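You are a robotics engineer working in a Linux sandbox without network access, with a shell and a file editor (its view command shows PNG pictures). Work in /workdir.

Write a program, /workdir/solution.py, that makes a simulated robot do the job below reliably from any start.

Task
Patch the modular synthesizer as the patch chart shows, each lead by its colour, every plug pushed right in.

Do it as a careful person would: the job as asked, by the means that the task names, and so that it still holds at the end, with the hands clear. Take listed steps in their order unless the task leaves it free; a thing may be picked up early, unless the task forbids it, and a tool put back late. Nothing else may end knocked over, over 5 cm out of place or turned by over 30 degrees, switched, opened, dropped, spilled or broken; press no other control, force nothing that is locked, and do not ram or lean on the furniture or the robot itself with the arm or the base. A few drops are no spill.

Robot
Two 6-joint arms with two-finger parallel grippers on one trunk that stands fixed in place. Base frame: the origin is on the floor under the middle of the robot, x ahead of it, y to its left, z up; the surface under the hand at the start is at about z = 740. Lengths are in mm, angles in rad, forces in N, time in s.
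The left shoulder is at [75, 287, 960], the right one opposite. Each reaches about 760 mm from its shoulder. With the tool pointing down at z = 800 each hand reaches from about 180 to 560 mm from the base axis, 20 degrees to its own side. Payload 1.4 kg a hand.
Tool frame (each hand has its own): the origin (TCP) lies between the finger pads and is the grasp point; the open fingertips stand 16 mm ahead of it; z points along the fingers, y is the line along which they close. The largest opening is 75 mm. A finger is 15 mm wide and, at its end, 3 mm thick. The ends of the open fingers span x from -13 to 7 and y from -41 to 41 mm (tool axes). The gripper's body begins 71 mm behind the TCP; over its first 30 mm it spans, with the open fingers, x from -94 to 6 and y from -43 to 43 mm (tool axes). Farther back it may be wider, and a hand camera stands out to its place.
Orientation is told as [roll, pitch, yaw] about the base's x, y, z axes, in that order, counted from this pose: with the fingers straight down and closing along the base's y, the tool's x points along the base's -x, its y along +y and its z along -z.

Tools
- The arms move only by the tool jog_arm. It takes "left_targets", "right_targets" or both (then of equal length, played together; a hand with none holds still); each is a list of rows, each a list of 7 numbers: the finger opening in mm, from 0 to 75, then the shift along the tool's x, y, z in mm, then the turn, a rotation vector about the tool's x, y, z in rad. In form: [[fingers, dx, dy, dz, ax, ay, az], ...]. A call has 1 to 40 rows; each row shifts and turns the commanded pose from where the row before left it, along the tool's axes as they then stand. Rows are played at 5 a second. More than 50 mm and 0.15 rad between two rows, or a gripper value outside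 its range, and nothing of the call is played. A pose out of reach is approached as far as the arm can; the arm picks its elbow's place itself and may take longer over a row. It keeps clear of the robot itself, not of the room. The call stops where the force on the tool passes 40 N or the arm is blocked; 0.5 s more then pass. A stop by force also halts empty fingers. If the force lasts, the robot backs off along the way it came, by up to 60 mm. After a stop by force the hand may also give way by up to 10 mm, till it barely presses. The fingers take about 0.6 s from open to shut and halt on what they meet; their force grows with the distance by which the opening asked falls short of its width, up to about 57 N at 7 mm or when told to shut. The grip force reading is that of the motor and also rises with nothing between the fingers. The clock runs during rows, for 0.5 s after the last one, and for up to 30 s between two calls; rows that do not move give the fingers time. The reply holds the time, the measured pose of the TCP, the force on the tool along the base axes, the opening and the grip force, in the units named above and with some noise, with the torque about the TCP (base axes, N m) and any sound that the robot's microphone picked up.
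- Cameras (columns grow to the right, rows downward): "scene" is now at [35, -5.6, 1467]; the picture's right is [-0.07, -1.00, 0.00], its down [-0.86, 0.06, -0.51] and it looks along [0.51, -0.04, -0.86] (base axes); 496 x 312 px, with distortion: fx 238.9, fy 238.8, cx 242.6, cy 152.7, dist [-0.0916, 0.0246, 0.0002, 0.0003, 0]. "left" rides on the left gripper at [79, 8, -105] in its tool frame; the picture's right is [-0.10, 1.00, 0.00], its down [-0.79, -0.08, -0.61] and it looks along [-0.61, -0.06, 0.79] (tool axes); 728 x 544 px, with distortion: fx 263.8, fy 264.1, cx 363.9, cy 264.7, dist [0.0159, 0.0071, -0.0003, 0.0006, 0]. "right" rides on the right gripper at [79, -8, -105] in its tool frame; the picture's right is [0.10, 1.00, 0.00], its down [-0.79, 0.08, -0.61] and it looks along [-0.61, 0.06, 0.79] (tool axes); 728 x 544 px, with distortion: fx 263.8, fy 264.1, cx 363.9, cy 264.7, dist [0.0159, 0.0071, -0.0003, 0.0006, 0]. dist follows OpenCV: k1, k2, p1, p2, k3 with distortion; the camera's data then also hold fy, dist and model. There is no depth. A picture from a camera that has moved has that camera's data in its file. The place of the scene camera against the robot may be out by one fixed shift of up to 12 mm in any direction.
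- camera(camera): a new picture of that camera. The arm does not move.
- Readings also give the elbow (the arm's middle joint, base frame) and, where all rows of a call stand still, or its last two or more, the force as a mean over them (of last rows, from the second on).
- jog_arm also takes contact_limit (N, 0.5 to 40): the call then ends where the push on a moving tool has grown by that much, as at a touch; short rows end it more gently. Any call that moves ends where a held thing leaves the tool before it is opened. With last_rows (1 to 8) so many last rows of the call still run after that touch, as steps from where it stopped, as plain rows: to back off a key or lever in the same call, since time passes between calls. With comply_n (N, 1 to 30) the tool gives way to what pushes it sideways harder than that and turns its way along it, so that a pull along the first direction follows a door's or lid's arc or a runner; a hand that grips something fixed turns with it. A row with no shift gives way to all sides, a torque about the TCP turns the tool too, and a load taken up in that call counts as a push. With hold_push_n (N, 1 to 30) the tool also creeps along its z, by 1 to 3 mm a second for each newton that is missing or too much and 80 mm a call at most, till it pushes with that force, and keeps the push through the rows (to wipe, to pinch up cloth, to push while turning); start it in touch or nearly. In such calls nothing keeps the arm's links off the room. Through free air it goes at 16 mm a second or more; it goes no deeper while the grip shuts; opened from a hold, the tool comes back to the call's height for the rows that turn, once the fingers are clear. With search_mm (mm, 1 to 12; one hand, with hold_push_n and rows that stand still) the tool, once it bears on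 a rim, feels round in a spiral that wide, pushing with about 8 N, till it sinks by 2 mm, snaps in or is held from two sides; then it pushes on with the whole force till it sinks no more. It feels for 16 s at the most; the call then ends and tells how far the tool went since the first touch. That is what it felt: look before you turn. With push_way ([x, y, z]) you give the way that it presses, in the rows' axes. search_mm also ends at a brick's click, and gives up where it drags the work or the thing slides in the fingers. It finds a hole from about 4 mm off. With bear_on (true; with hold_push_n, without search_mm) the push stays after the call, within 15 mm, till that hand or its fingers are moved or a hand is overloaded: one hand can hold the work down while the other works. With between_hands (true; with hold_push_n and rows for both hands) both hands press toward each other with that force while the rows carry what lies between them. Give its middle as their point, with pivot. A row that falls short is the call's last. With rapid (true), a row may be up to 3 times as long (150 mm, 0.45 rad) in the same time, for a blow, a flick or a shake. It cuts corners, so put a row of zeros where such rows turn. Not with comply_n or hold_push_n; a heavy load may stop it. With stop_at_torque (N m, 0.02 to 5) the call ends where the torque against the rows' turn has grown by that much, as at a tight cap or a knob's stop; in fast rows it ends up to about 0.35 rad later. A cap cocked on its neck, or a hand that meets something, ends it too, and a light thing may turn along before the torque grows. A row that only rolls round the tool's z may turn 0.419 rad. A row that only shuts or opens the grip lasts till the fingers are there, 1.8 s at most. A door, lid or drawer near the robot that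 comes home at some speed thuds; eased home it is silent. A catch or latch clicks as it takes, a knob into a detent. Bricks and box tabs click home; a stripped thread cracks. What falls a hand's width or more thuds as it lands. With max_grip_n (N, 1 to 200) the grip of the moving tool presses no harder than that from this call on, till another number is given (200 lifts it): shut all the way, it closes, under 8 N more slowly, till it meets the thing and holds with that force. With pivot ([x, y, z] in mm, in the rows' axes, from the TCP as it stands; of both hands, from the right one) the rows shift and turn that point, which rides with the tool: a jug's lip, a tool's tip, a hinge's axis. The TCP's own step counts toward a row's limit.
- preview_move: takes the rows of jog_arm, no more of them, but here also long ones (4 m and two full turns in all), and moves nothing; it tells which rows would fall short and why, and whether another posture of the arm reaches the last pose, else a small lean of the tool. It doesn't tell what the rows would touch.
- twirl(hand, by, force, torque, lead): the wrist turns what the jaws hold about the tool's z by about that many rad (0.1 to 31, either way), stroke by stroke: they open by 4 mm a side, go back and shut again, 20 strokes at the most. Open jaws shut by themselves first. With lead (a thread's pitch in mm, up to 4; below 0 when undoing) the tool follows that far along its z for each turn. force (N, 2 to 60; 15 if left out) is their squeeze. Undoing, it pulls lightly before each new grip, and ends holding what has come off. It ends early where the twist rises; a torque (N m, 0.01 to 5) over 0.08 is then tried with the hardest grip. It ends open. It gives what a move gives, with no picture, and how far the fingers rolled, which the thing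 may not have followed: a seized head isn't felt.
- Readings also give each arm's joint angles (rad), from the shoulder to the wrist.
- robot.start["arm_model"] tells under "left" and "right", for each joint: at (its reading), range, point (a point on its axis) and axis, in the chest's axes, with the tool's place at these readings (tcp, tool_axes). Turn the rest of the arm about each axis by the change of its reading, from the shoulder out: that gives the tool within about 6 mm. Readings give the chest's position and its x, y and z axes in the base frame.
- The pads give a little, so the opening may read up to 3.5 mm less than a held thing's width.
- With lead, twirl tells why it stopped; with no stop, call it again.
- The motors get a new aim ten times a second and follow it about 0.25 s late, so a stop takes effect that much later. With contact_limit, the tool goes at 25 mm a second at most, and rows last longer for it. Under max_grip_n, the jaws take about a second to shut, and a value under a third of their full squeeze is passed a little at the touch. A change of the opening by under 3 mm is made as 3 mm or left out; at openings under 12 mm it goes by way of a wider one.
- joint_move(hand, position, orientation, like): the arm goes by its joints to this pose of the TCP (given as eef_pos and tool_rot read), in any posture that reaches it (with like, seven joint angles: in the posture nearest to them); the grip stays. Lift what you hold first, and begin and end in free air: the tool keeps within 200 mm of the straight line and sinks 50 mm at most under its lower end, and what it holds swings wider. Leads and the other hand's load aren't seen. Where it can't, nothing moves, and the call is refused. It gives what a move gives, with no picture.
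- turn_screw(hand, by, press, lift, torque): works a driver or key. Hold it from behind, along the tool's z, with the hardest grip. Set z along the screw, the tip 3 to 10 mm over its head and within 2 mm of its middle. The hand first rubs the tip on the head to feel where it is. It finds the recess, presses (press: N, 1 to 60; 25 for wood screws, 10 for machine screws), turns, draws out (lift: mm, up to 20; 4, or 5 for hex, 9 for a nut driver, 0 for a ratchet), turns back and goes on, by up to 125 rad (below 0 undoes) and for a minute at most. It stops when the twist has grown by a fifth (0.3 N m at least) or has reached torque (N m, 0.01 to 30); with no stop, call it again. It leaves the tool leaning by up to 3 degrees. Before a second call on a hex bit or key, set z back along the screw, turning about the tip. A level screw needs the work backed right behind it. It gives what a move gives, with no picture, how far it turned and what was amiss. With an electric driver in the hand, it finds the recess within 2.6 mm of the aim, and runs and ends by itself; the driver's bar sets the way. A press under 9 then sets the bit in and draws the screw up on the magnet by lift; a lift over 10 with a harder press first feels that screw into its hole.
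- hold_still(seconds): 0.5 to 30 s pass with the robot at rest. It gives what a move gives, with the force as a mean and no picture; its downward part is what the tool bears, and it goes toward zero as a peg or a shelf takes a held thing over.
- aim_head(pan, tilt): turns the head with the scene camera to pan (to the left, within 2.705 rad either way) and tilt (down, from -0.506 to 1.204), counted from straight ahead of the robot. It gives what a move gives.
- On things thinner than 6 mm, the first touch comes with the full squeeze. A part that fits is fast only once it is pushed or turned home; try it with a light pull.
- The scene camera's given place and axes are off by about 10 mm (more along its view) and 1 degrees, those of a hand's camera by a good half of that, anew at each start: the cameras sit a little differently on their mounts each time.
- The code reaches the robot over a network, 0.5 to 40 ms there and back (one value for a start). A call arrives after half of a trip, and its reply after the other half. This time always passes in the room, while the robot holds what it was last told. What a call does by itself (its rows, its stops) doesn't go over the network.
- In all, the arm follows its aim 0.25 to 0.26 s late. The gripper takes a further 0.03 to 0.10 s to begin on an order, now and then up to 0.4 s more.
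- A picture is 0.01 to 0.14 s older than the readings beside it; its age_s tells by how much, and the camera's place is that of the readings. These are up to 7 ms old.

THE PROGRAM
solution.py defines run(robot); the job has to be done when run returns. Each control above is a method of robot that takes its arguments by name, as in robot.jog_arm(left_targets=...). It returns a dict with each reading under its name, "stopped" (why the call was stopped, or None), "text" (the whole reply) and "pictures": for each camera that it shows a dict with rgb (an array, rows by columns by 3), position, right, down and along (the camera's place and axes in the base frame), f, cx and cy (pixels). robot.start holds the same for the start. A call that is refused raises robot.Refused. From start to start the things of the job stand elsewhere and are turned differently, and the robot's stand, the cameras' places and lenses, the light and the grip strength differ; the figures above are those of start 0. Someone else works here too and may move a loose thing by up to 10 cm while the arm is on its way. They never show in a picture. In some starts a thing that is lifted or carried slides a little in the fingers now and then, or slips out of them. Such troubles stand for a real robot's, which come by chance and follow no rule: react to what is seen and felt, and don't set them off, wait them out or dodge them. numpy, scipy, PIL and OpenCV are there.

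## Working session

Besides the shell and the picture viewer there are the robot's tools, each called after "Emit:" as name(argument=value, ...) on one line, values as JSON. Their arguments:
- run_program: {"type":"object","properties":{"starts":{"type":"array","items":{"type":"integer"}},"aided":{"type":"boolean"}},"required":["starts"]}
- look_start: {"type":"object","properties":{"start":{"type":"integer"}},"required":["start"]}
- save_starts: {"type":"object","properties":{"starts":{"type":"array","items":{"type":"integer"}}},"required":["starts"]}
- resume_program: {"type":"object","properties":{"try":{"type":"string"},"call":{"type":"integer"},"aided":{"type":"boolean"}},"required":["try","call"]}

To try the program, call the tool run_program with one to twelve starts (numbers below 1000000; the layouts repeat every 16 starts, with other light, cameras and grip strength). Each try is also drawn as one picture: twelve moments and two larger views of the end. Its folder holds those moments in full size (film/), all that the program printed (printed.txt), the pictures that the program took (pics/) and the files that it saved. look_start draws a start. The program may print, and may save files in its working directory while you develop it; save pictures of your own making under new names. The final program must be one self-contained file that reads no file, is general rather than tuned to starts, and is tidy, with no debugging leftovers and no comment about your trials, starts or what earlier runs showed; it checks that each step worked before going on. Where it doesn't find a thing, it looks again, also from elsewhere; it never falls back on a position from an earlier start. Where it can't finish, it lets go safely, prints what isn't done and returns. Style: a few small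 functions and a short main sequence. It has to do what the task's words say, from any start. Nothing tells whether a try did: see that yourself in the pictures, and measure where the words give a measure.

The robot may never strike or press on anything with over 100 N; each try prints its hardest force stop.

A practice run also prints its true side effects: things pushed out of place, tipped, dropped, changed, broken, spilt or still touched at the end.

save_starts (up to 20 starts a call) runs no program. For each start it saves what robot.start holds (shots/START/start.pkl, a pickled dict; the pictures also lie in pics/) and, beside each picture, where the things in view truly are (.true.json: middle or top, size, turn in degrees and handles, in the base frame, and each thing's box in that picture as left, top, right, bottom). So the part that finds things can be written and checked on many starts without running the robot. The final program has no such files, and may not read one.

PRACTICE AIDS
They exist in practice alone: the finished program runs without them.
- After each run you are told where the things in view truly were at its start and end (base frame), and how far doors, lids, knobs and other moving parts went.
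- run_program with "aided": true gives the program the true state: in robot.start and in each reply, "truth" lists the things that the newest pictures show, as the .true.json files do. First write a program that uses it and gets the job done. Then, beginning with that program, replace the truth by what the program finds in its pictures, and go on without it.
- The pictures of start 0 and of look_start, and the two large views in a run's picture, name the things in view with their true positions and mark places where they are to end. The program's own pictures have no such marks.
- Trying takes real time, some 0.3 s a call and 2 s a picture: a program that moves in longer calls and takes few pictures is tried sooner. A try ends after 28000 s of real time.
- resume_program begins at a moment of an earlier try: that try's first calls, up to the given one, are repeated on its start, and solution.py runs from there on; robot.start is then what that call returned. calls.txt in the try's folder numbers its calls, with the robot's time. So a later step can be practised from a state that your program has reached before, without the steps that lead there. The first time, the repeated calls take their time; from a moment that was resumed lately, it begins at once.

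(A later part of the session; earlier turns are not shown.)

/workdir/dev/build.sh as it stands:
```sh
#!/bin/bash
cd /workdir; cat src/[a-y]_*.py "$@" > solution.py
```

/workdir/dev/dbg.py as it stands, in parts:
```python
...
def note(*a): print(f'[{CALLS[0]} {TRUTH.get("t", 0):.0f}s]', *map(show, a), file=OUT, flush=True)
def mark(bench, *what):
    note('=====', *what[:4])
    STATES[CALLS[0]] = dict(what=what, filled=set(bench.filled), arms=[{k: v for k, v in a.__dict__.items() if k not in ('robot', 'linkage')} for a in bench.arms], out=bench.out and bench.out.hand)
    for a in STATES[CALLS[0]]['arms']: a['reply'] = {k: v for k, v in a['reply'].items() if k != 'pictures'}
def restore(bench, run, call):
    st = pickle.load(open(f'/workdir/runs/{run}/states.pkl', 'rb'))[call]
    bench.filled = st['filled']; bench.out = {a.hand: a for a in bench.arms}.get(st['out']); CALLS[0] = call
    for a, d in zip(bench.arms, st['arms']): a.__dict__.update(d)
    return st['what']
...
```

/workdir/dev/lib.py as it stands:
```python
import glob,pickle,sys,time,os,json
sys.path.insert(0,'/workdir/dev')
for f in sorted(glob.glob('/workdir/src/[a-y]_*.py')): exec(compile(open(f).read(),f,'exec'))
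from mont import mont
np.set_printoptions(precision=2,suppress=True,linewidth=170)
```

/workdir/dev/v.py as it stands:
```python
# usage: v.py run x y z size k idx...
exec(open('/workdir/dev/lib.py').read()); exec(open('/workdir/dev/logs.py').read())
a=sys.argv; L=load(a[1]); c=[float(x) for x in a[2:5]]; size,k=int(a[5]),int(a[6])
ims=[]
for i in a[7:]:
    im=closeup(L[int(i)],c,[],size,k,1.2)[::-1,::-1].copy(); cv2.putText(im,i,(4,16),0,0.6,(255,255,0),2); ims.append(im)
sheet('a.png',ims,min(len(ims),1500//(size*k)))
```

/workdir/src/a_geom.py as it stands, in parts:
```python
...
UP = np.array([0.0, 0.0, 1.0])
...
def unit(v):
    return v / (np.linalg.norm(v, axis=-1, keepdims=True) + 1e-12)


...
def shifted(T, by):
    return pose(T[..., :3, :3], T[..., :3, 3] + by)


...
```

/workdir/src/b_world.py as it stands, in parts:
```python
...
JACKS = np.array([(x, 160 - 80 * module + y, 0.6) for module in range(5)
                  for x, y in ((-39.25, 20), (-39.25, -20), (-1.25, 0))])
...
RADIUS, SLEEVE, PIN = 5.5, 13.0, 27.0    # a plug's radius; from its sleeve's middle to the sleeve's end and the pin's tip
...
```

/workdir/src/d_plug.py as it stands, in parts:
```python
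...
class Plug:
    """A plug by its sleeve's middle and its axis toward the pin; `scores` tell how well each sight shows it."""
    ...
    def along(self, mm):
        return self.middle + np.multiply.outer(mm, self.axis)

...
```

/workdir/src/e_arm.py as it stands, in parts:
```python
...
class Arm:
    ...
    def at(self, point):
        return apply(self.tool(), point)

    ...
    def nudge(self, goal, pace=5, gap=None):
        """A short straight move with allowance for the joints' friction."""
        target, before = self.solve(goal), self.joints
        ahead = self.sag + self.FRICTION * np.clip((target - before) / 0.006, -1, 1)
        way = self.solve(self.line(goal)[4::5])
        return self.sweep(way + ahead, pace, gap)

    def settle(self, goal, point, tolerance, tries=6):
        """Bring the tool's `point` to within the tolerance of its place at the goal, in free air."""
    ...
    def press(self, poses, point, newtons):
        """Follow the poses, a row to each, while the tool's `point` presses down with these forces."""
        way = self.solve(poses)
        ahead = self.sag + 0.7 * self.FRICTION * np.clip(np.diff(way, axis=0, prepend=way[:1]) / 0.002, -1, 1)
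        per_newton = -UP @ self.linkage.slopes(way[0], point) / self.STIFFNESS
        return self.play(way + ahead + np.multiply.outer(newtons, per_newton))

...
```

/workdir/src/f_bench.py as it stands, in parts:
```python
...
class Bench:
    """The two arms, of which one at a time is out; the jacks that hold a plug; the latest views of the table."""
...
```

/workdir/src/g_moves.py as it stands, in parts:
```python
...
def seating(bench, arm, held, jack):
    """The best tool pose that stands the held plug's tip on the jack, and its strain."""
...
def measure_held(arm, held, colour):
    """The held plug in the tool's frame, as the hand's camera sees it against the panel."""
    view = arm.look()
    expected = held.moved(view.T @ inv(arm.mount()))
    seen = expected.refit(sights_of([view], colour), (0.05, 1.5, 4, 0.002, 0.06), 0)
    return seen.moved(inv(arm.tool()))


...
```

View /workdir/v/a.png

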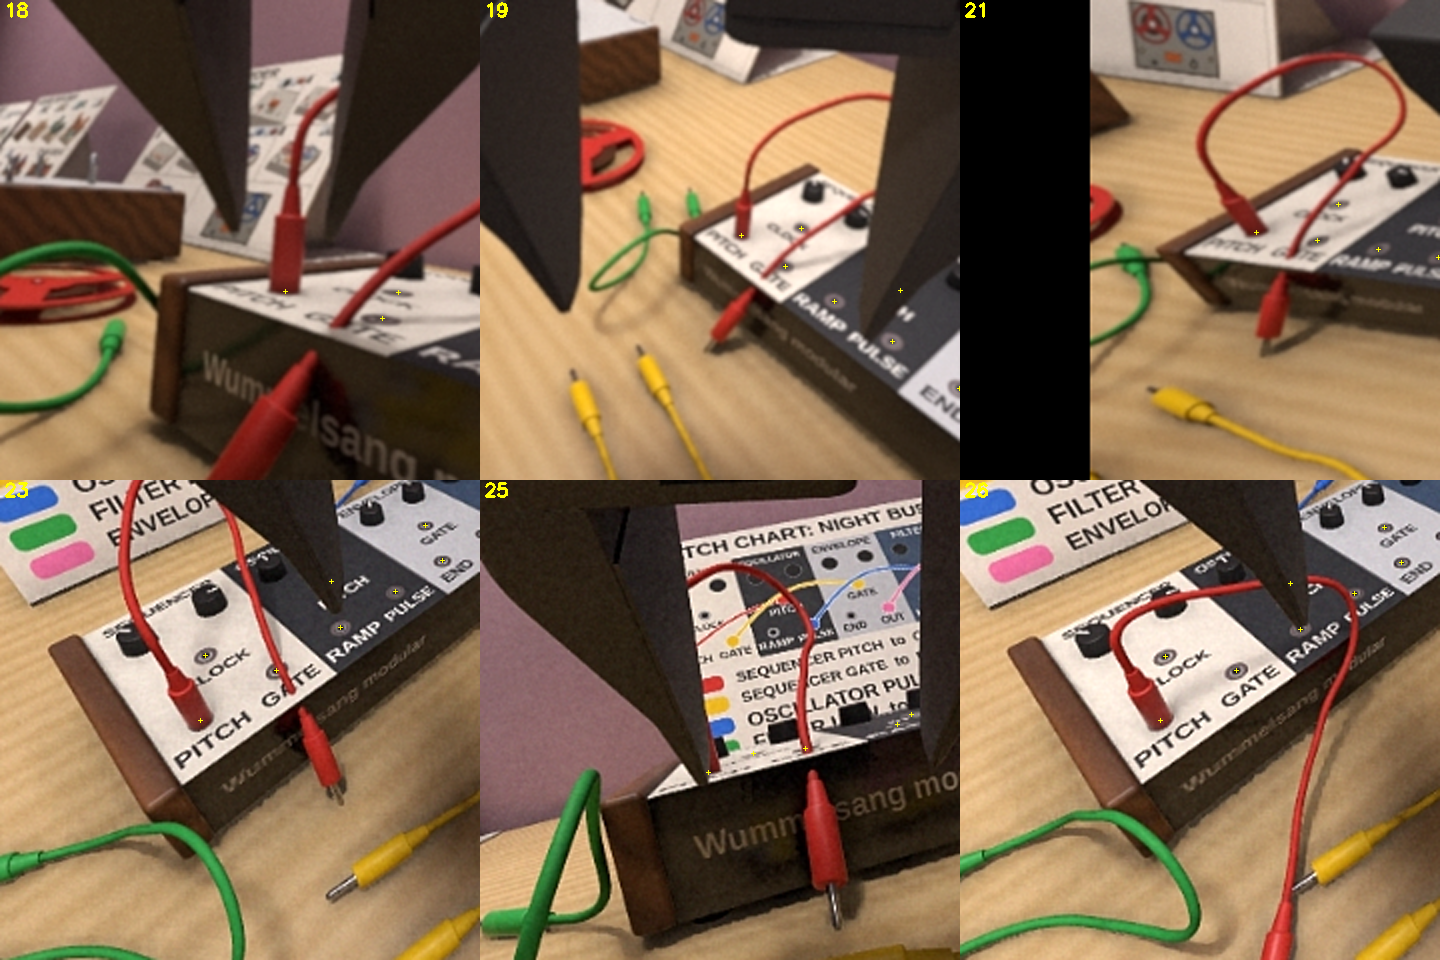

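```bash
cd /workdir
cat > dev/x3.py <<'E'

def run(robot):
    bench = Bench(robot)
    _, hand, colour, jack, m, a = restore(bench, '019_start1', 48)
    arm, held = bench.out, Plug(m, a)
    goal, tip = seating(bench, arm, held, jack)[0], held.along(PIN)
    fwd = unit(goal[:3, 2] * [1, 1, 0]); F = np.array([fwd, np.cross(UP, fwd), UP])
    rel = lambda: F @ (arm.at(tip) - JACKS[jack])
    for d in [(0, 0), (2, 0), (-2, 0), (4, 0), (-4, 0), (0, 2), (0, -2), (0, 3.5), (0, -3.5), (6, 0), (-6, 0)]:
        g = shifted(goal, np.array(d) @ F[:2])
        arm.settle(shifted(g, 6 * UP), tip, (1, 1, 3), 2); a0 = rel()
        arm.nudge(shifted(g, -1.5 * UP), 2.5); a1 = rel()
        arm.press(shifted(g, -np.outer([1.5] * 4, UP)), tip, [1.5, 3, 4, 4]); a2 = rel()
        arm.press(shifted(g, -np.outer([1.5] * 4, UP)), tip, [6, 8, 8, 8]); a3 = rel()
        arm.press(shifted(g, np.outer([-1, -1, -1, 2, 5, 8, 10, 10], UP)), tip, [5, 2, 0, -1, -2, -2, 0, 0])
        note(d, a0, a1, a2, a3, rel())
    note(measure_held(arm, held, colour))
E
dev/build.sh dev/x3.py dev/dbg.py
```

```text
(no output)
```

Emit:
resume_program(try="019_start1", call=48, aided=true)

```text
start 1: the program ran to its end; ended at 254 s after 66 calls; force stops 0; side effects: sy red lead b is still touched; picture: runs/020_start1/film.png
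truly, at the start (base frame, mm): red patch lead middle [388.0, -167.0, 743.0]; red plug middle [406.0, -262.0, 745.0], turned 178.0 degrees; red plug middle [364.0, -261.0, 745.0], turned 178.0 degrees; yellow patch lead middle [347.0, -24.0, 743.0]; yellow plug middle [348.0, 73.0, 745.0], turned -14.0 degrees; yellow plug middle [389.0, 63.0, 745.0], turned -14.0 degrees; blue patch lead middle [624.0, -79.0, 743.0]; blue plug middle [678.0, -160.0, 745.0], turned -158.0 degrees; blue plug middle [639.0, -175.0, 745.0], turned -158.0 degrees; green patch lead middle [443.0, 138.0, 765.0]; green plug middle [487.0, 208.0, 745.0], turned -32.0 degrees; green plug middle [522.0, 185.0, 745.0], turned -32.0 degrees; pink patch lead middle [288.0, -70.0, 743.0]; pink plug middle [312.0, -164.0, 745.0], turned -177.0 degrees; pink plug middle [270.0, -165.0, 745.0], turned -178.0 degrees; speed knob middle [308.0, 465.0, 748.0], turned -40.0 degrees
truly, at the end (base frame, mm): red patch lead middle [517.0, 46.0, 849.0]; red plug middle [440.0, 54.0, 760.0], turned 125.0 degrees; red plug middle [479.0, 79.0, 824.0], turned 133.0 degrees; yellow patch lead middle [347.0, -24.0, 743.0]; yellow plug middle [348.0, 73.0, 745.0], turned -14.0 degrees; yellow plug middle [389.0, 63.0, 745.0], turned -14.0 degrees; blue patch lead middle [624.0, -79.0, 743.0]; blue plug middle [678.0, -160.0, 745.0], turned -158.0 degrees; blue plug middle [639.0, -175.0, 745.0], turned -158.0 degrees; green patch lead middle [443.0, 138.0, 765.0]; green plug middle [487.0, 208.0, 745.0], turned -32.0 degrees; green plug middle [522.0, 185.0, 745.0], turned -32.0 degrees; pink patch lead middle [288.0, -70.0, 743.0]; pink plug middle [312.0, -164.0, 745.0], turned -177.0 degrees; pink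 plug middle [270.0, -165.0, 745.0], turned -178.0 degrees; modular synthesizer middle [521.0, -94.0, 770.0], turned -90.0 degrees
real s 94 cpu 2
```

```bash
cd /workdir; cut -c1-170 runs/020*/notes.txt
```

```text
[54 146s] (0, 0) [-1.7 -0.1  5.2] [ 0.7  0.3 -0.3] [-0.2  0.4 -1.4] [-1.2  0.9 -3.3] [ 1.7  0.3 10.8]
[60 156s] (2, 0) [2.3 0.2 7. ] [3.6 0.4 1.8] [ 0.4  0.6 -2. ] [-0.9  0.8 -3.8] [ 2.9  0.5 10.9]
[66 167s] (-2, 0) [-2.   0.3  5.5] [-3.   0.3 -0.1] [-3.9  0.5 -1.6] [-4.6  1.2 -3.4] [-2.   1.3 11.1]
[72 178s] (4, 0) [2.8 0.1 6.2] [ 2.9  0.2 -1.4] [ 1.5  0.8 -3.3] [ 0.7  0.8 -5. ] [ 4.  -0.4 10.4]
[77 189s] (-4, 0) [-4.8  0.2  4.7] [-3.4  0.2  0.8] [-4.9  1.  -1.6] [-5.9  0.5 -3.2] [-2.5  0.1 10.9]
[83 200s] (0, 2) [1.1 1.9 7.5] [1.2 0.8 0.5] [-0.2  0.8 -1.5] [-1.4  1.  -3.2] [ 3.   1.3 11.7]
[89 210s] (0, -2) [-0.4 -1.8  5.8] [ 0.1 -2.4  0.1] [-0.9 -2.3 -1.6] [-2.2 -2.  -3.5] [-0.6 -2.2  9. ]
[95 221s] (0, 3.5) [0.3 2.9 6.5] [ 0.9  3.2 -0.6] [ 0.2  3.6 -1.6] [-0.9  3.7 -3.5] [-1.2  3.4  8.7]
[101 231s] (0, -3.5) [ 1.3 -3.2  8.3] [ 1.1 -2.8 -0.2] [ 0.2 -2.5 -1.6] [-0.8 -2.3 -3.4] [ 0.1 -3.   7.8]
[107 242s] (6, 0) [ 6.5 -0.4  6.5] [ 6.8 -0.4 -0.2] [ 6.1 -0.8 -1.4] [ 5.  -0.3 -3.4] [ 7.5 -0.4  9.8]
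[113 254s] (-6, 0) [-6.5 -0.2  4.1] [-5.6 -0.3  0.1] [-6.6 -0.5 -1.6] [-7.6 -0.8 -3.5] [-5.5 -1.9  8.8]
[114 254s]   look#0 r (48, 55, 3) [-0.6 -0.3 -0.   0.6  0.1 -0.5] 6 
[114 254s] P([ 4.2 0.7 16.6] [85 -3 53] [73])
```

```bash
cd /workdir && ls -la . src dev && wc -l src/*.py && cat src/a_geom.py src/b_world.py
```

```text
.:
total 92
drwxr-xr-x  9 agent agent  4096 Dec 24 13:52 .
drwxr-xr-x 22 root  root   4096 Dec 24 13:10 ..
drwxr-xr-x  2 agent agent  4096 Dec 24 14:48 dev
drwxr-xr-x  2 agent agent  4096 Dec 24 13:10 pics
drwxr-xr-x 36 agent agent  4096 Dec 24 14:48 runs
drwxr-xr-x 18 agent agent  4096 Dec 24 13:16 shots
-rw-r--r--  1 agent agent 49517 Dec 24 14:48 solution.py
drwxr-xr-x  2 agent agent  4096 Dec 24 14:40 src
drwxr-xr-x  3 agent agent  4096 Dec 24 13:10 start0
drwxr-xr-x  2 agent agent  4096 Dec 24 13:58 v

dev:
total 3064
drwxr-xr-x 2 agent agent    4096 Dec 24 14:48 .
drwxr-xr-x 9 agent agent    4096 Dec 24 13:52 ..
-rw-r--r-- 1 agent agent    5281 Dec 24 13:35 arm.py
-rw-r--r-- 1 agent agent     691 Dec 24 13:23 base.py
-rwxr-xr-x 1 agent agent      63 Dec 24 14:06 build.sh
-rw-r--r-- 1 agent agent 2945952 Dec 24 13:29 cal1.pkl
-rw-r--r-- 1 agent agent    3339 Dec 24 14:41 dbg.py
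-rw-r--r-- 1 agent agent    2067 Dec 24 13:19 kin.py
-rw-r--r-- 1 agent agent     683 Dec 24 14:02 layouts.py
-rw-r--r-- 1 agent agent     247 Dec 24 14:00 lib.py
-rw-r--r-- 1 agent agent    1827 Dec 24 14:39 logs.py
-rw-r--r-- 1 agent agent    2968 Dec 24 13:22 m1.py
-rw-r--r-- 1 agent agent     605 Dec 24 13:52 m10.py
-rw-r--r-- 1 agent agent     621 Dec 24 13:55 m11.py
-rw-r--r-- 1 agent agent     734 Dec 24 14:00 m12.py
-rw-r--r-- 1 agent agent    1812 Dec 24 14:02 m13.py
-rw-r--r-- 1 agent agent    1125 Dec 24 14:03 m14.py
-rw-r--r-- 1 agent agent     240 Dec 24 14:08 m15.py
-rw-r--r-- 1 agent agent     767 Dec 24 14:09 m16.py
-rw-r--r-- 1 agent agent     752 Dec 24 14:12 m17.py
-rw-r--r-- 1 agent agent    1942 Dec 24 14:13 m18.py
-rw-r--r-- 1 agent agent    1571 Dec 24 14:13 m19.py
-rw-r--r-- 1 agent agent     990 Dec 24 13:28 m2.py
-rw-r--r-- 1 agent agent     928 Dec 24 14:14 m20.py
-rw-r--r-- 1 agent agent    1127 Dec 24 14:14 m21.py
-rw-r--r-- 1 agent agent     980 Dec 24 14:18 m22.py
-rw-r--r-- 1 agent agent    1670 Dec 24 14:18 m23.py
-rw-r--r-- 1 agent agent     652 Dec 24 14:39 m24.py
-rw-r--r-- 1 agent agent    1883 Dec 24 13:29 m3.py
-rw-r--r-- 1 agent agent    1007 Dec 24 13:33 m4.py
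-rw-r--r-- 1 agent agent     462 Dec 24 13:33 m5.py
-rw-r--r-- 1 agent agent    1449 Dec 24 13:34 m6.py
-rw-r--r-- 1 agent agent     503 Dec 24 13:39 m7.py
-rw-r--r-- 1 agent agent    1270 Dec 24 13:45 m8.py
-rw-r--r-- 1 agent agent     516 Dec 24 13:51 m9.py
-rw-r--r-- 1 agent agent    1082 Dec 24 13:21 mont.py
-rw-r--r-- 1 agent agent    6226 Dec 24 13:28 panel.py
-rw-r--r-- 1 agent agent    2714 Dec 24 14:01 panels.pkl
-rw-r--r-- 1 agent agent    1033 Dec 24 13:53 plot.py
-rw-r--r-- 1 agent agent    2325 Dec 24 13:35 plug.py
-rw-r--r-- 1 agent agent     644 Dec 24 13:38 t_head.py
-rw-r--r-- 1 agent agent     398 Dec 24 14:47 v.py
-rw-r--r-- 1 agent agent    1065 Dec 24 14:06 x1.py
-rw-r--r-- 1 agent agent     266 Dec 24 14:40 x2.py
-rw-r--r-- 1 agent agent    1002 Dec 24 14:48 x3.py

src:
total 64
drwxr-xr-x 2 agent agent  4096 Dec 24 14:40 .
drwxr-xr-x 9 agent agent  4096 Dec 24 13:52 ..
-rw-r--r-- 1 agent agent  4285 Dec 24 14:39 a_geom.py
-rw-r--r-- 1 agent agent  2675 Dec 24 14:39 b_world.py
-rw-r--r-- 1 agent agent  7449 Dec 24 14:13 c_view.py
-rw-r--r-- 1 agent agent  6900 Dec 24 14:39 d_plug.py
-rw-r--r-- 1 agent agent  9433 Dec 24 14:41 e_arm.py
-rw-r--r-- 1 agent agent  3611 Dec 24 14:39 f_bench.py
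-rw-r--r-- 1 agent agent 10823 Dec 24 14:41 g_moves.py
  116 src/a_geom.py
   50 src/b_world.py
  141 src/c_view.py
  127 src/d_plug.py
  169 src/e_arm.py
   81 src/f_bench.py
  243 src/g_moves.py
  927 total
"""Patch the modular synthesizer as its patch chart shows.

Everything is reckoned in the panel's frame: origin in the middle of the panel's top, x toward the knobs,
y to the left, z up. Lengths are in mm.
"""
import functools

import cv2
import numpy as np
from scipy.spatial.transform import Rotation

DOWN = np.diag([-1.0, 1.0, -1.0])
UP = np.array([0.0, 0.0, 1.0])


# ---------------------------------------------------------------- geometry

def unit(v):
    return v / (np.linalg.norm(v, axis=-1, keepdims=True) + 1e-12)


def rot(vector):
    return Rotation.from_rotvec(vector).as_matrix()


def rotvec(R):
    return Rotation.from_matrix(R).as_rotvec()


def euler(axes, *angles):
    return Rotation.from_euler(axes, np.stack(np.broadcast_arrays(*angles), -1)).as_matrix()


def pose(R, place, point=(0, 0, 0)):
    """The pose, or poses, with axes R that bring the own `point` to `place`."""
    p = place - (R @ np.asarray(point, float)[..., None])[..., 0]
    T = np.zeros(p.shape[:-1] + (4, 4))
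    T[..., :3, :3], T[..., :3, 3], T[..., 3, 3] = R, p, 1
    return T


def shifted(T, by):
    return pose(T[..., :3, :3], T[..., :3, 3] + by)


def nudged(T, d):
    return pose(rot(d[:3]) @ T[:3, :3], T[:3, 3] + d[3:])


def between(A, B):
    """The turn and the shift that lead from pose A to pose B."""
    return np.r_[rotvec(B[:3, :3] @ A[:3, :3].T), B[:3, 3] - A[:3, 3]]


def apply(T, points):
    moved = np.atleast_2d(points) @ np.swapaxes(T[..., :3, :3], -1, -2) + T[..., None, :3, 3]
    return moved[..., 0, :] if np.ndim(points) == 1 else moved


def inv(T):
    return np.linalg.inv(T)


def leaning(heading, lean):
    """Tool axes with the fingers leaning from straight down toward `heading`, the camera behind them."""
    return euler('ZY', np.radians(heading), -np.radians(lean)) @ DOWN


def grid(*axes):
    return np.stack(np.meshgrid(*axes, indexing='ij'), -1).reshape(-1, len(axes)).astype(float)


class Linkage:
    """Closed-form kinematics of one arm, in the base frame."""
    UPPER, FORE, BEND, WRIST, TCP = 264.0, 252.25, 0.2402, 74.1, np.array([44.0, 0.0, 166.3])
    LOW = np.array([-2.0, -0.4, 0.58, -1.44, 0.15, -1.98])
    HIGH = np.array([2.0, 1.95, 2.75, 1.44, 2.99, 1.98])

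    def __init__(self, side):
        self.foot = np.array([60.1, 300.0 * side, 960.0])

    def reach_out(self, q):
        """The elbow, the forearm's end and the wrist's centre."""
        fore = q[..., 1] + q[..., 2] - self.BEND
        angles = np.stack([q[..., 1], fore, fore + self.BEND + q[..., 3]], -1)
        lengths = np.array([self.UPPER, self.FORE, self.WRIST])
        out, up = 20 + np.cumsum(lengths * np.sin(angles), -1), np.cumsum(lengths * np.cos(angles), -1)
        return self.foot + np.stack([out * np.cos(q[..., :1]), out * np.sin(q[..., :1]), up], -1)

    def fk(self, q):
        R = euler('ZYX', q[..., 0], q[..., 1:4].sum(-1) - np.pi, np.pi / 2 - q[..., 4]) @ leaning(-np.degrees(q[..., 5]), 0)
        return pose(R, self.reach_out(q)[..., 2, :], -self.TCP)

    def ik(self, T):
        w = apply(T, -self.TCP) - self.foot
        q1 = np.arctan2(w[..., 1], w[..., 0])
        pitch, side, roll = Rotation.from_matrix(euler('ZY', -q1, 0) @ T[..., :3, :3] @ DOWN).as_euler('YXZ').T
        out = np.hypot(w[..., 0], w[..., 1]) - 20 + self.WRIST * np.sin(pitch)
        up = w[..., 2] + self.WRIST * np.cos(pitch)
        cos = (out ** 2 + up ** 2 - self.UPPER ** 2 - self.FORE ** 2) / (2 * self.UPPER * self.FORE)
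        bend = np.arccos(np.clip(cos, -1, 1)) - np.maximum(cos - 1, 0)
        q2 = np.arctan2(out, up) - np.arctan2(self.FORE * np.sin(bend), self.UPPER + self.FORE * np.cos(bend))
        q3 = bend + self.BEND
        return np.stack([q1, q2, q3, pitch + np.pi - q2 - q3, np.pi / 2 - side, -roll], -1)

    def slack(self, q):
        """How far the joints are from their nearest limit; below 0 the pose is out of reach."""
        return np.minimum(q - self.LOW, self.HIGH - q).min(-1)

    def slopes(self, q, point):
        """How the tool's `point` moves with each joint."""
        return (apply(self.fk(q + 1e-5 * np.eye(6)), point) - apply(self.fk(q), point)).T / 1e-5


def tool_reading(reply, hand):
    return pose(euler('xyz', *reply[hand + '_tool_rot']) @ DOWN, np.array(reply[hand + '_eef_pos']))


# ---------------------------------------------------------------- the synthesizer, the plugs and the gripper

PANEL_HEIGHT, TABLE = 790.0, -50.0
JACKS = np.array([(x, 160 - 80 * module + y, 0.6) for module in range(5)
                  for x, y in ((-39.25, 20), (-39.25, -20), (-1.25, 0))])
CHART = {'red': (0, 5), 'yellow': (1, 8), 'blue': (4, 11), 'green': (10, 12), 'pink': (7, 14)}
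RADIUS, SLEEVE, PIN = 5.5, 13.0, 27.0    # a plug's radius; from its sleeve's middle to the sleeve's end and the pin's tip
HOLD = np.array([-1.0, 0.0, 13.0])       # where a plug is gripped, in the tool's frame
BEHIND = 1.0                             # how far that is behind the sleeve's middle

# Obstacles are boxes, from their lowest to their highest corner: table, case, knobs, chart, tape recorder.
FIXTURES = [((-2000, -2000, -500), (2000, 2000, TABLE)), ((-68, -215, -99), (68, 215, 2)),
            ((24, -190, -99), (44, 190, 13)), ((200, -350, -99), (400, 350, 300)), ((-150, 480, -99), (400, 900, 80))]

# Sections through a finger: z, x of its back, thickness at the front and at the back.
FINGER = [(16, -8, 3, 3), (-10, -30, 8, 9), (-38, -60, 19, 27), (-50, -95, 23, 33), (-70, -95, 23, 33)]
HOUSING = [((-94, 6), (-50, 50), (-88, -70)), ((-79, -9), (-35, 35), (-200, -88)),
           ((-9, 73), (-12, 12), (-128, -116)), ((73, 97), (-22, 22), (-128, -102))]


def gripper_blocks(gap):
    """The gripper as blocks of eight corners in the tool's frame; the camera and its stalk come last."""
    sections = np.array([[(6, 0, z), (6, front, z), (x, 0, z), (x, back, z)] for z, x, front, back in FINGER], float)
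    finger = np.concatenate([sections[:-1], sections[1:]], 1) + [0, gap / 2, 0]
    return np.concatenate([finger, finger * [1, -1, 1], [grid(*box) for box in HOUSING]])


@functools.lru_cache()
def gripper_points(gap):
    u = grid(*[np.linspace(0, 1, 4)] * 3)[:, None]
    weights = np.where(grid(*[(0, 1)] * 3), u, 1 - u).prod(-1)
    return (weights @ gripper_blocks(gap)).reshape(-1, 3)


def distance(points, boxes):
    """How far the points are outside the nearest box."""
    x, y, z = np.moveaxis(points, -1, 0).astype(np.float32, order='C')
    nearest = np.inf
    for (x0, y0, z0), (x1, y1, z1) in np.float32(boxes):
        across = np.maximum(np.maximum(x0 - x, x - x1), np.maximum(y0 - y, y - y1))
        nearest = np.minimum(nearest, np.maximum(across, np.maximum(z0 - z, z - z1)))
    return nearest


def clearance(T, gap, boxes):
    """The room that the gripper has at the poses T. Its fingertips may touch."""
    points = gripper_points(gap)
    return (distance(apply(T, points), boxes) + np.clip(points[:, 2] - 6, 0, None)).min(-1)
```

```bash
cd /workdir && cat src/c_view.py src/d_plug.py
```

```text
# ---------------------------------------------------------------- pictures and the panel in them

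def camera_pose(picture):
    u, _, vt = np.linalg.svd(np.array([picture['right'], picture['down'], picture['along']]).T)
    return pose(u @ vt, np.array(picture['position']))


class View:
    """A picture, the pose T of its camera and a mask of what the robot itself doesn't hide."""

    def __init__(self, picture, T):
        self.T, self.lens = T, picture['dist']
        self.focal, self.centre = np.array([picture['f'], picture['fy']]), np.array([picture['cx'], picture['cy']])
        self.image = cv2.GaussianBlur(picture['rgb'].astype(np.float32), (0, 0), 0.7)
        self.log = np.log(self.image + 8)
        self.free = np.ones(self.image.shape[:2], np.float32)

    def project(self, points, T=None):
        x, y, z = np.moveaxis(apply(inv(self.T if T is None else T), points), -1, 0)
        x, y = x / np.maximum(z, 1), y / np.maximum(z, 1)
        k1, k2, p1, p2, _ = self.lens
        r2 = np.minimum(x * x + y * y, 4)
        swell = 1 + r2 * (k1 + k2 * r2) + 2 * (p1 * y + p2 * x)
        return np.stack([x * swell + p2 * r2, y * swell + p1 * r2], -1) * self.focal + self.centre

    def slopes(self, points, T):
        """Where the points are seen, and how that changes as the camera turns and shifts."""
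        at = self.project(points, T)
        return at, np.stack([self.project(points, nudged(T, d)) - at for d in 1e-4 * np.eye(6)], -1) / 1e-4

    def hide(self, blocks):
        for block in blocks:
            if apply(inv(self.T), block)[:, 2].min() > 5:
                outline = cv2.convexHull(self.project(block).clip(-3000, 3000).astype(np.int32))
                cv2.fillConvexPoly(self.free, outline, 0)
                cv2.polylines(self.free, [outline], True, 0, 3)


def sample(image, pixels):
    values = cv2.remap(image, pixels.reshape(-1, *pixels.shape[-2:]).astype(np.float32), None, cv2.INTER_LINEAR)
    return values.reshape(pixels.shape[:-1] + image.shape[2:])


def find_panel(view):
    """The panel's pose in the base frame by its pattern of light and dark modules, and how well that fits."""
    cell, cheek, modules = 4.0, (70, 45, 30), [(170, 155, 140), (150, 150, 155), (60, 75, 105), (55, 55, 60)]
    pattern = np.full((40, 108, 3), cheek, np.float32)
    pattern[36:] = 150, 115, 70
    for i, shade in enumerate((0, 2, 1, 3, 0)):
        pattern[4:36, 4 + 20 * i:24 + 20 * i] = modules[shade]
    ground = grid(np.arange(100, 850, cell), np.arange(-800, 800, cell), [0]).reshape(-1, 400, 3)
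    best = (-1, None)
    for yaw in np.radians(np.arange(-75, 76, 2.5)):
        frame = pose(rot(yaw * UP), PANEL_HEIGHT * UP)
        above = sample(view.log, view.project(apply(frame, ground)))
        _, fit, _, (col, row) = cv2.minMaxLoc(cv2.matchTemplate(above, np.log(pattern + 8), cv2.TM_CCOEFF_NORMED))
        if fit > best[0]:
            best = fit, pose(frame[:3, :3], apply(frame, ground[row, col] + cell * np.array([19.5, 53.5, 0])))
    return best


def panel_edges():
    """Points on the panel's edges, the way to their brighter side and the colour channel that shows it."""
    rows = [(x, y, 0, 0, side, 0, 0) for y, side in ((120, 1), (40, -1), (-40, 1), (-120, -1)) for x in range(-61, 62, 5)]
    for y in grid((160, 0, -160), range(-35, 36, 5)).sum(1):
        rows += [(-64.25, y, -0.7, 1, 0, 0, 2), (65.1, y, 0.7, -1, 0, 0, 2)]
    rows = np.array(rows)
    return rows[:, :3], rows[:, 3:6], rows[:, 6].astype(int)


EDGE_AT, EDGE_SIDE, EDGE_CHANNEL = panel_edges()


def edge_profiles(view, T, reach):
    """The rise in brightness across each edge point, by half pixels; how the points move; which are in view."""
    at, slopes = view.slopes(EDGE_AT, T)
    along = unit(view.project(EDGE_AT + np.cross(EDGE_SIDE, 0.5 * UP), T) - at)
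    across = along[:, ::-1] * [-1, 1]
    across *= np.sign(((view.project(EDGE_AT + 0.5 * EDGE_SIDE, T) - at) * across).sum(1, keepdims=True))
    line = at[:, None] + np.arange(-reach - 2, reach + 2.1, 0.5)[:, None] * across[:, None]
    profile = sum(sample(view.log, line + k * along[:, None]) for k in (-1.5, 0, 1.5)) / 3
    light = np.exp(profile[np.arange(len(at)), :, EDGE_CHANNEL])
    rise = 2 * (light[:, 6:-2] - light[:, 2:-6]) / (light[:, 8:] + light[:, :-8])
    seen = (sample(view.free, line) > 0.9) & (apply(inv(T), EDGE_AT)[:, 2:] > 30)
    seen = seen[:, 8:] & seen[:, :-8]
    return rise * seen, np.einsum('ij,ijk->ik', across, slopes), seen[:, 2 * reach]


def hole_centres(view, T):
    """The jacks whose holes show, and the holes' pixels."""
    offsets = grid(np.linspace(-4, 4, 33), np.linspace(-4, 4, 33), [0])
    radius = np.linalg.norm(offsets, axis=1)
    pixels = view.project(JACKS[:, None] + offsets, T)
    light = sample(view.image, pixels).max(-1)
    rim, dark = np.percentile(light[:, radius > 3], 25, axis=1), light[:, radius < 2.5].min(1)
    size = np.linalg.svd(pixels[:, [32, -33]] - pixels[:, :1], compute_uv=False)[:, 1]
    shows = (sample(view.free, pixels) > 0.9).all(1) & (dark < 0.7 * rim) & (rim - dark > 8) & (size > 3.5)
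    weight = (np.clip((dark + rim)[:, None] / 2 - light, 0, None) * (radius < 3.8))[shows, :, None]
    return JACKS[shows], (pixels[shows] * weight).sum(1) / weight.sum(1)


def climb(score, spread, rounds, count):
    """The offset from zero with the best score, by ever narrower random draws."""
    draw = np.random.default_rng(0)
    mean, cov = np.zeros(len(spread)), np.diag(np.square(spread))
    for step in range(rounds):
        tries = draw.multivariate_normal(mean, cov, count)
        best = tries[np.argsort(-score(tries, step))[:count // 12]]
        mean, cov = best.mean(0), 1.25 * np.cov(best.T) + 0.1 * cov
    return mean


def fit_camera(view, spread):
    """The camera's pose by the panel's edges and holes and its covariance, or None if the panel isn't there."""
    rise, slopes, _ = edge_profiles(view, view.T, 70)
    maps = [cv2.GaussianBlur(np.clip(rise - 0.08, 0, 0.3), (0, 1), blur) for blur in np.geomspace(20, 3, 12)]

    def score(tries, step):
        return maps[step][np.arange(len(rise)), np.clip(np.rint(2 * tries @ slopes.T).astype(int) + 140, 0, 280)].sum(1)

    T = nudged(view.T, climb(score, spread, 12, 800))
    for reach in (8, 5, 4, 3, 2, 2):
        rise, slopes, seen = edge_profiles(view, T, reach + 1)
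        peak = np.argmax(rise[:, 2:-2], 1) + 2
        a, b, c = (rise[np.arange(len(peak)), peak + i] for i in (-1, 0, 1))
        edge = (b > 0.15) & (b >= a) & (b >= c) & (a > 0) & (c > 0)
        jacks, holes = hole_centres(view, T) if reach <= 3 else (JACKS[:0], np.zeros((0, 2)))
        at, hole_slopes = view.slopes(jacks, T)
        A = np.vstack([slopes[edge], hole_slopes.reshape(-1, 6)])
        off = np.r_[((peak + 0.5 * (a - c) / np.minimum(a - 2 * b + c, -1e-6)) / 2 - reach - 1)[edge], (holes - at).ravel()]
        worth, d = np.r_[np.ones(edge.sum()), np.full(holes.size, 8)], np.zeros(6)
        for _ in range(5):
            weight = worth / (1 + ((off - A @ d) / (0.25 * reach)) ** 2) ** 2
            firmness = A.T @ (A * weight[:, None]) + np.diag(spread ** -2.0)
            d = np.linalg.solve(firmness, A.T @ (weight * off) - between(view.T, T) / spread ** 2)
        T = nudged(T, d)
    fits = (np.abs(off - A @ d) < 0.8)[:edge.sum()].sum()
    view.fit = fits, seen.sum(), len(jacks)
    return (T, inv(firmness)) if fits > max(40, 0.6 * seen.sum()) else None


# ---------------------------------------------------------------- plugs in the pictures

# Colours as (log red/green, log blue/green): the leads, and the wood, panel and wall behind them.
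TINTS = {'red': (1.15, -0.17), 'yellow': (0.24, -1.4), 'blue': (-0.42, 0.55), 'green': (-0.75, -0.65), 'pink': (0.68, 0.3)}
BACKDROPS = [(0.22, -0.33), (0.08, -0.08), (-0.2, 0.25), (0.38, 0.1), (0.55, -0.45)]


def colour_map(view, colour):
    """How much each pixel is of the lead's colour, from -1 to 1."""
    tint, own = view.log[..., ::2] - view.log[..., 1:2], np.float32(TINTS[colour])

    def share(backdrop):
        way = own - np.float32(backdrop)
        return ((tint - np.float32(backdrop)) * way).sum(-1) / ((way * way).sum(-1) + 1e-3)

    core = np.min([share(other) for other in BACKDROPS + [t for name, t in TINTS.items() if name != colour]], 0) > 0.45
    away = cv2.distanceTransform((~core).astype(np.uint8), cv2.DIST_L2, 5)
    around = cv2.GaussianBlur(np.dstack([tint, np.ones_like(away)]) * (away > 2.5)[..., None], (0, 0), 2)
    rim = np.clip((share(around[..., :2] / (around[..., 2:] + 1e-6)) - 0.45) / 0.3, -1, 1)
    return np.where(away > 2.5, -1, np.where(around[..., 2] < 0.01, 1, rim)).astype(np.float32)


def shown(view, image, points):
    """The image's values at the points; 0 where the synthesizer's case hides them."""
    eye = view.T[:3, 3]
    crossing = eye + (points - eye) * (eye[2] / np.maximum(eye[2] - points[..., 2:], 1))
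    hidden = (points[..., 2] < -2) & (np.abs(crossing[..., 0]) < 66) & (np.abs(crossing[..., 1]) < 215)
    return sample(image, view.project(points)) * ~hidden


# Points on a plug's outline (along it, across it, toward its rim), the way out there, and the part: side, end, tail.
OUTLINE = np.array([(s, (5.2 + s / 55) * side, 0, 0, side, 0, 0) for s in (-11, -6, -1, 4, 8, 11.5) for side in (-1, 1)]
                   + [(SLEEVE, t, np.sqrt(27.5 - t * t), 1, 0, 0, 1) for t in (-3.4, -2, -0.7, 0.7, 2, 3.4)]
                   + [(s, (5.4 + s / 7.2) * side, 0, 0, side, 0, 2) for s in (-16, -19, -22, -25) for side in (-1, 1)])


def agreement(view, colours, middles, axes):
    """How well each outline point lies on an edge of the colour, for plugs with these middles and axes."""
    ray = middles - view.T[:3, 3]
    across = unit(np.cross(axes, ray))
    rim = np.cross(across, axes) * -np.sign((axes * ray).sum(-1, keepdims=True))
    pixel = np.linalg.norm(ray[0]) / view.focal[0]
    probes = OUTLINE[:, None, :3] + OUTLINE[:, None, 3:6] * np.array([[-pixel], [pixel], [-2.4], [3]])
    values = shown(view, colours, middles[:, None] + probes.reshape(-1, 3) @ np.stack([axes, across, rim], 1))
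    return values.reshape(len(ray), -1, 4) @ [0.25, -0.25, 0.25, -0.25]


def plug_frame(axis):
    """Axes with z along the plug and x as far upward as can be."""
    y = unit(np.cross(axis, UP + [1e-3, 0, 0]))
    return np.stack([np.cross(y, axis), y, axis], -1)


class Plug:
    """A plug by its sleeve's middle and its axis toward the pin; `scores` tell how well each sight shows it."""

    def __init__(self, middle, axis, scores=()):
        self.middle, self.axis, self.scores = middle, axis, np.array(scores)

    def moved(self, T):
        return Plug(apply(T, self.middle), T[..., :3, :3] @ self.axis, self.scores)

    def along(self, mm):
        return self.middle + np.multiply.outer(mm, self.axis)

    def score(self):
        """Off the table it takes two sights to place a plug."""
        return np.sort(np.r_[0, self.scores])[-1 if self.middle[2] < TABLE + 2 * RADIUS else -2]

    def refit(self, sights, spread=(3, 3, 3, 0.25, 0.25), lying=1):
        """The plug near this one that fits best in the sights, pairs of a view and its colour map. The spread is in
        depth, across and along the plug as the last sight shows it, then in tilt, the first two ways."""
        across = unit(np.cross(self.axis, self.middle - sights[-1][0].T[:3, 3]))
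        frame = np.array([np.cross(across, self.axis), across, self.axis])

        def vary(d):
            return self.middle + d[:, :3] @ frame, unit(self.axis + d[:, 3:] @ frame[:2])

        def score(d, _):
            middles, axes = vary(d)
            height, tilt = middles[:, 2] - TABLE - RADIUS, np.abs(axes[:, 2])
            unlikely = 0.02 * np.minimum(np.abs(height), 6) + 0.4 * np.minimum(tilt, 0.3) + 0.1 * np.maximum(-1.5 - height, 0)
            fit = sum(agreement(*sight, middles, axes).mean(1) for sight in sights)
            return fit - lying * unlikely - 0.005 * ((d / spread) ** 2).sum(1)

        middles, axes = vary(climb(score, spread, 9, 240)[None])
        agree = np.array([agreement(*sight, middles, axes)[0] for sight in sights])
        parts = np.sort([agree[:, OUTLINE[:, 6] == part].mean(1) for part in range(3)], 0)
        return Plug(middles[0], axes[0], (parts[0] + parts[1]) / 2)


def sights_of(views, colour):
    return [(view, colour_map(view, colour)) for view in views]


def plug_near(spot, sights):
    """The plug that fits best around this spot, whichever way it points."""
    draw = np.random.default_rng(0)
    axes = unit(draw.normal(size=(1500, 3)) * [1, 1, 0.1 if spot[2] < TABLE + 2 * RADIUS else 1])
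    middles = spot + axes * draw.uniform(-12, 12, (1500, 1)) + draw.normal(size=(1500, 3)) * [1.2, 1.2, 0.5]
    best = np.argmax(sum(agreement(*sight, middles, axes).mean(1) for sight in sights))
    fits = [Plug(middles[best], sign * axes[best]).refit(sights) for sign in (1, -1)]
    return max(fits, key=lambda fit: fit.scores.sum())


def find_plugs(sights):
    """The plugs that the sights show, the best first."""
    space = grid(np.arange(TABLE + RADIUS, 40, 5), np.arange(-340, 190, 4), np.arange(-440, 340, 4))[:, [1, 2, 0]]
    widths = [np.zeros(len(space))]
    for view, colours in sights:
        thick = cv2.distanceTransform((colours > 0).astype(np.uint8), cv2.DIST_L2, 5)
        radius = shown(view, thick, space.reshape(-1, 195, 3)).ravel() * apply(inv(view.T), space)[:, 2] / view.focal[0]
        widths.append(np.minimum(radius, 3 * RADIUS - 1.5 * radius))
    second, first = np.sort(widths, 0)[-2:]
    width = np.where(space[:, 2] > TABLE + RADIUS, second * (space[:, 0] < 70), np.maximum(0.9 * first, 1.1 * second))
    likely = (width > 3.2) & (distance(space, FIXTURES[:2]) > 2)
    space, width, plugs = space[likely], width[likely], []
    while len(space) and len(plugs) < 12:
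        spot = space[np.argmax(width)]
        plugs.append(plug_near(spot, sights))
        gaps = np.linalg.norm(space[:, None] - np.vstack([spot, plugs[-1].along([-16, -8, 0, 8])]), axis=-1)
        space, width = space[gaps.min(1) > 11], width[gaps.min(1) > 11]
    plugs.sort(key=Plug.score, reverse=True)
    return [plug for i, plug in enumerate(plugs) if plug.score() > 0.45
            and all(np.linalg.norm(plug.middle - better.middle) > 10.5 for better in plugs[:i])]
```

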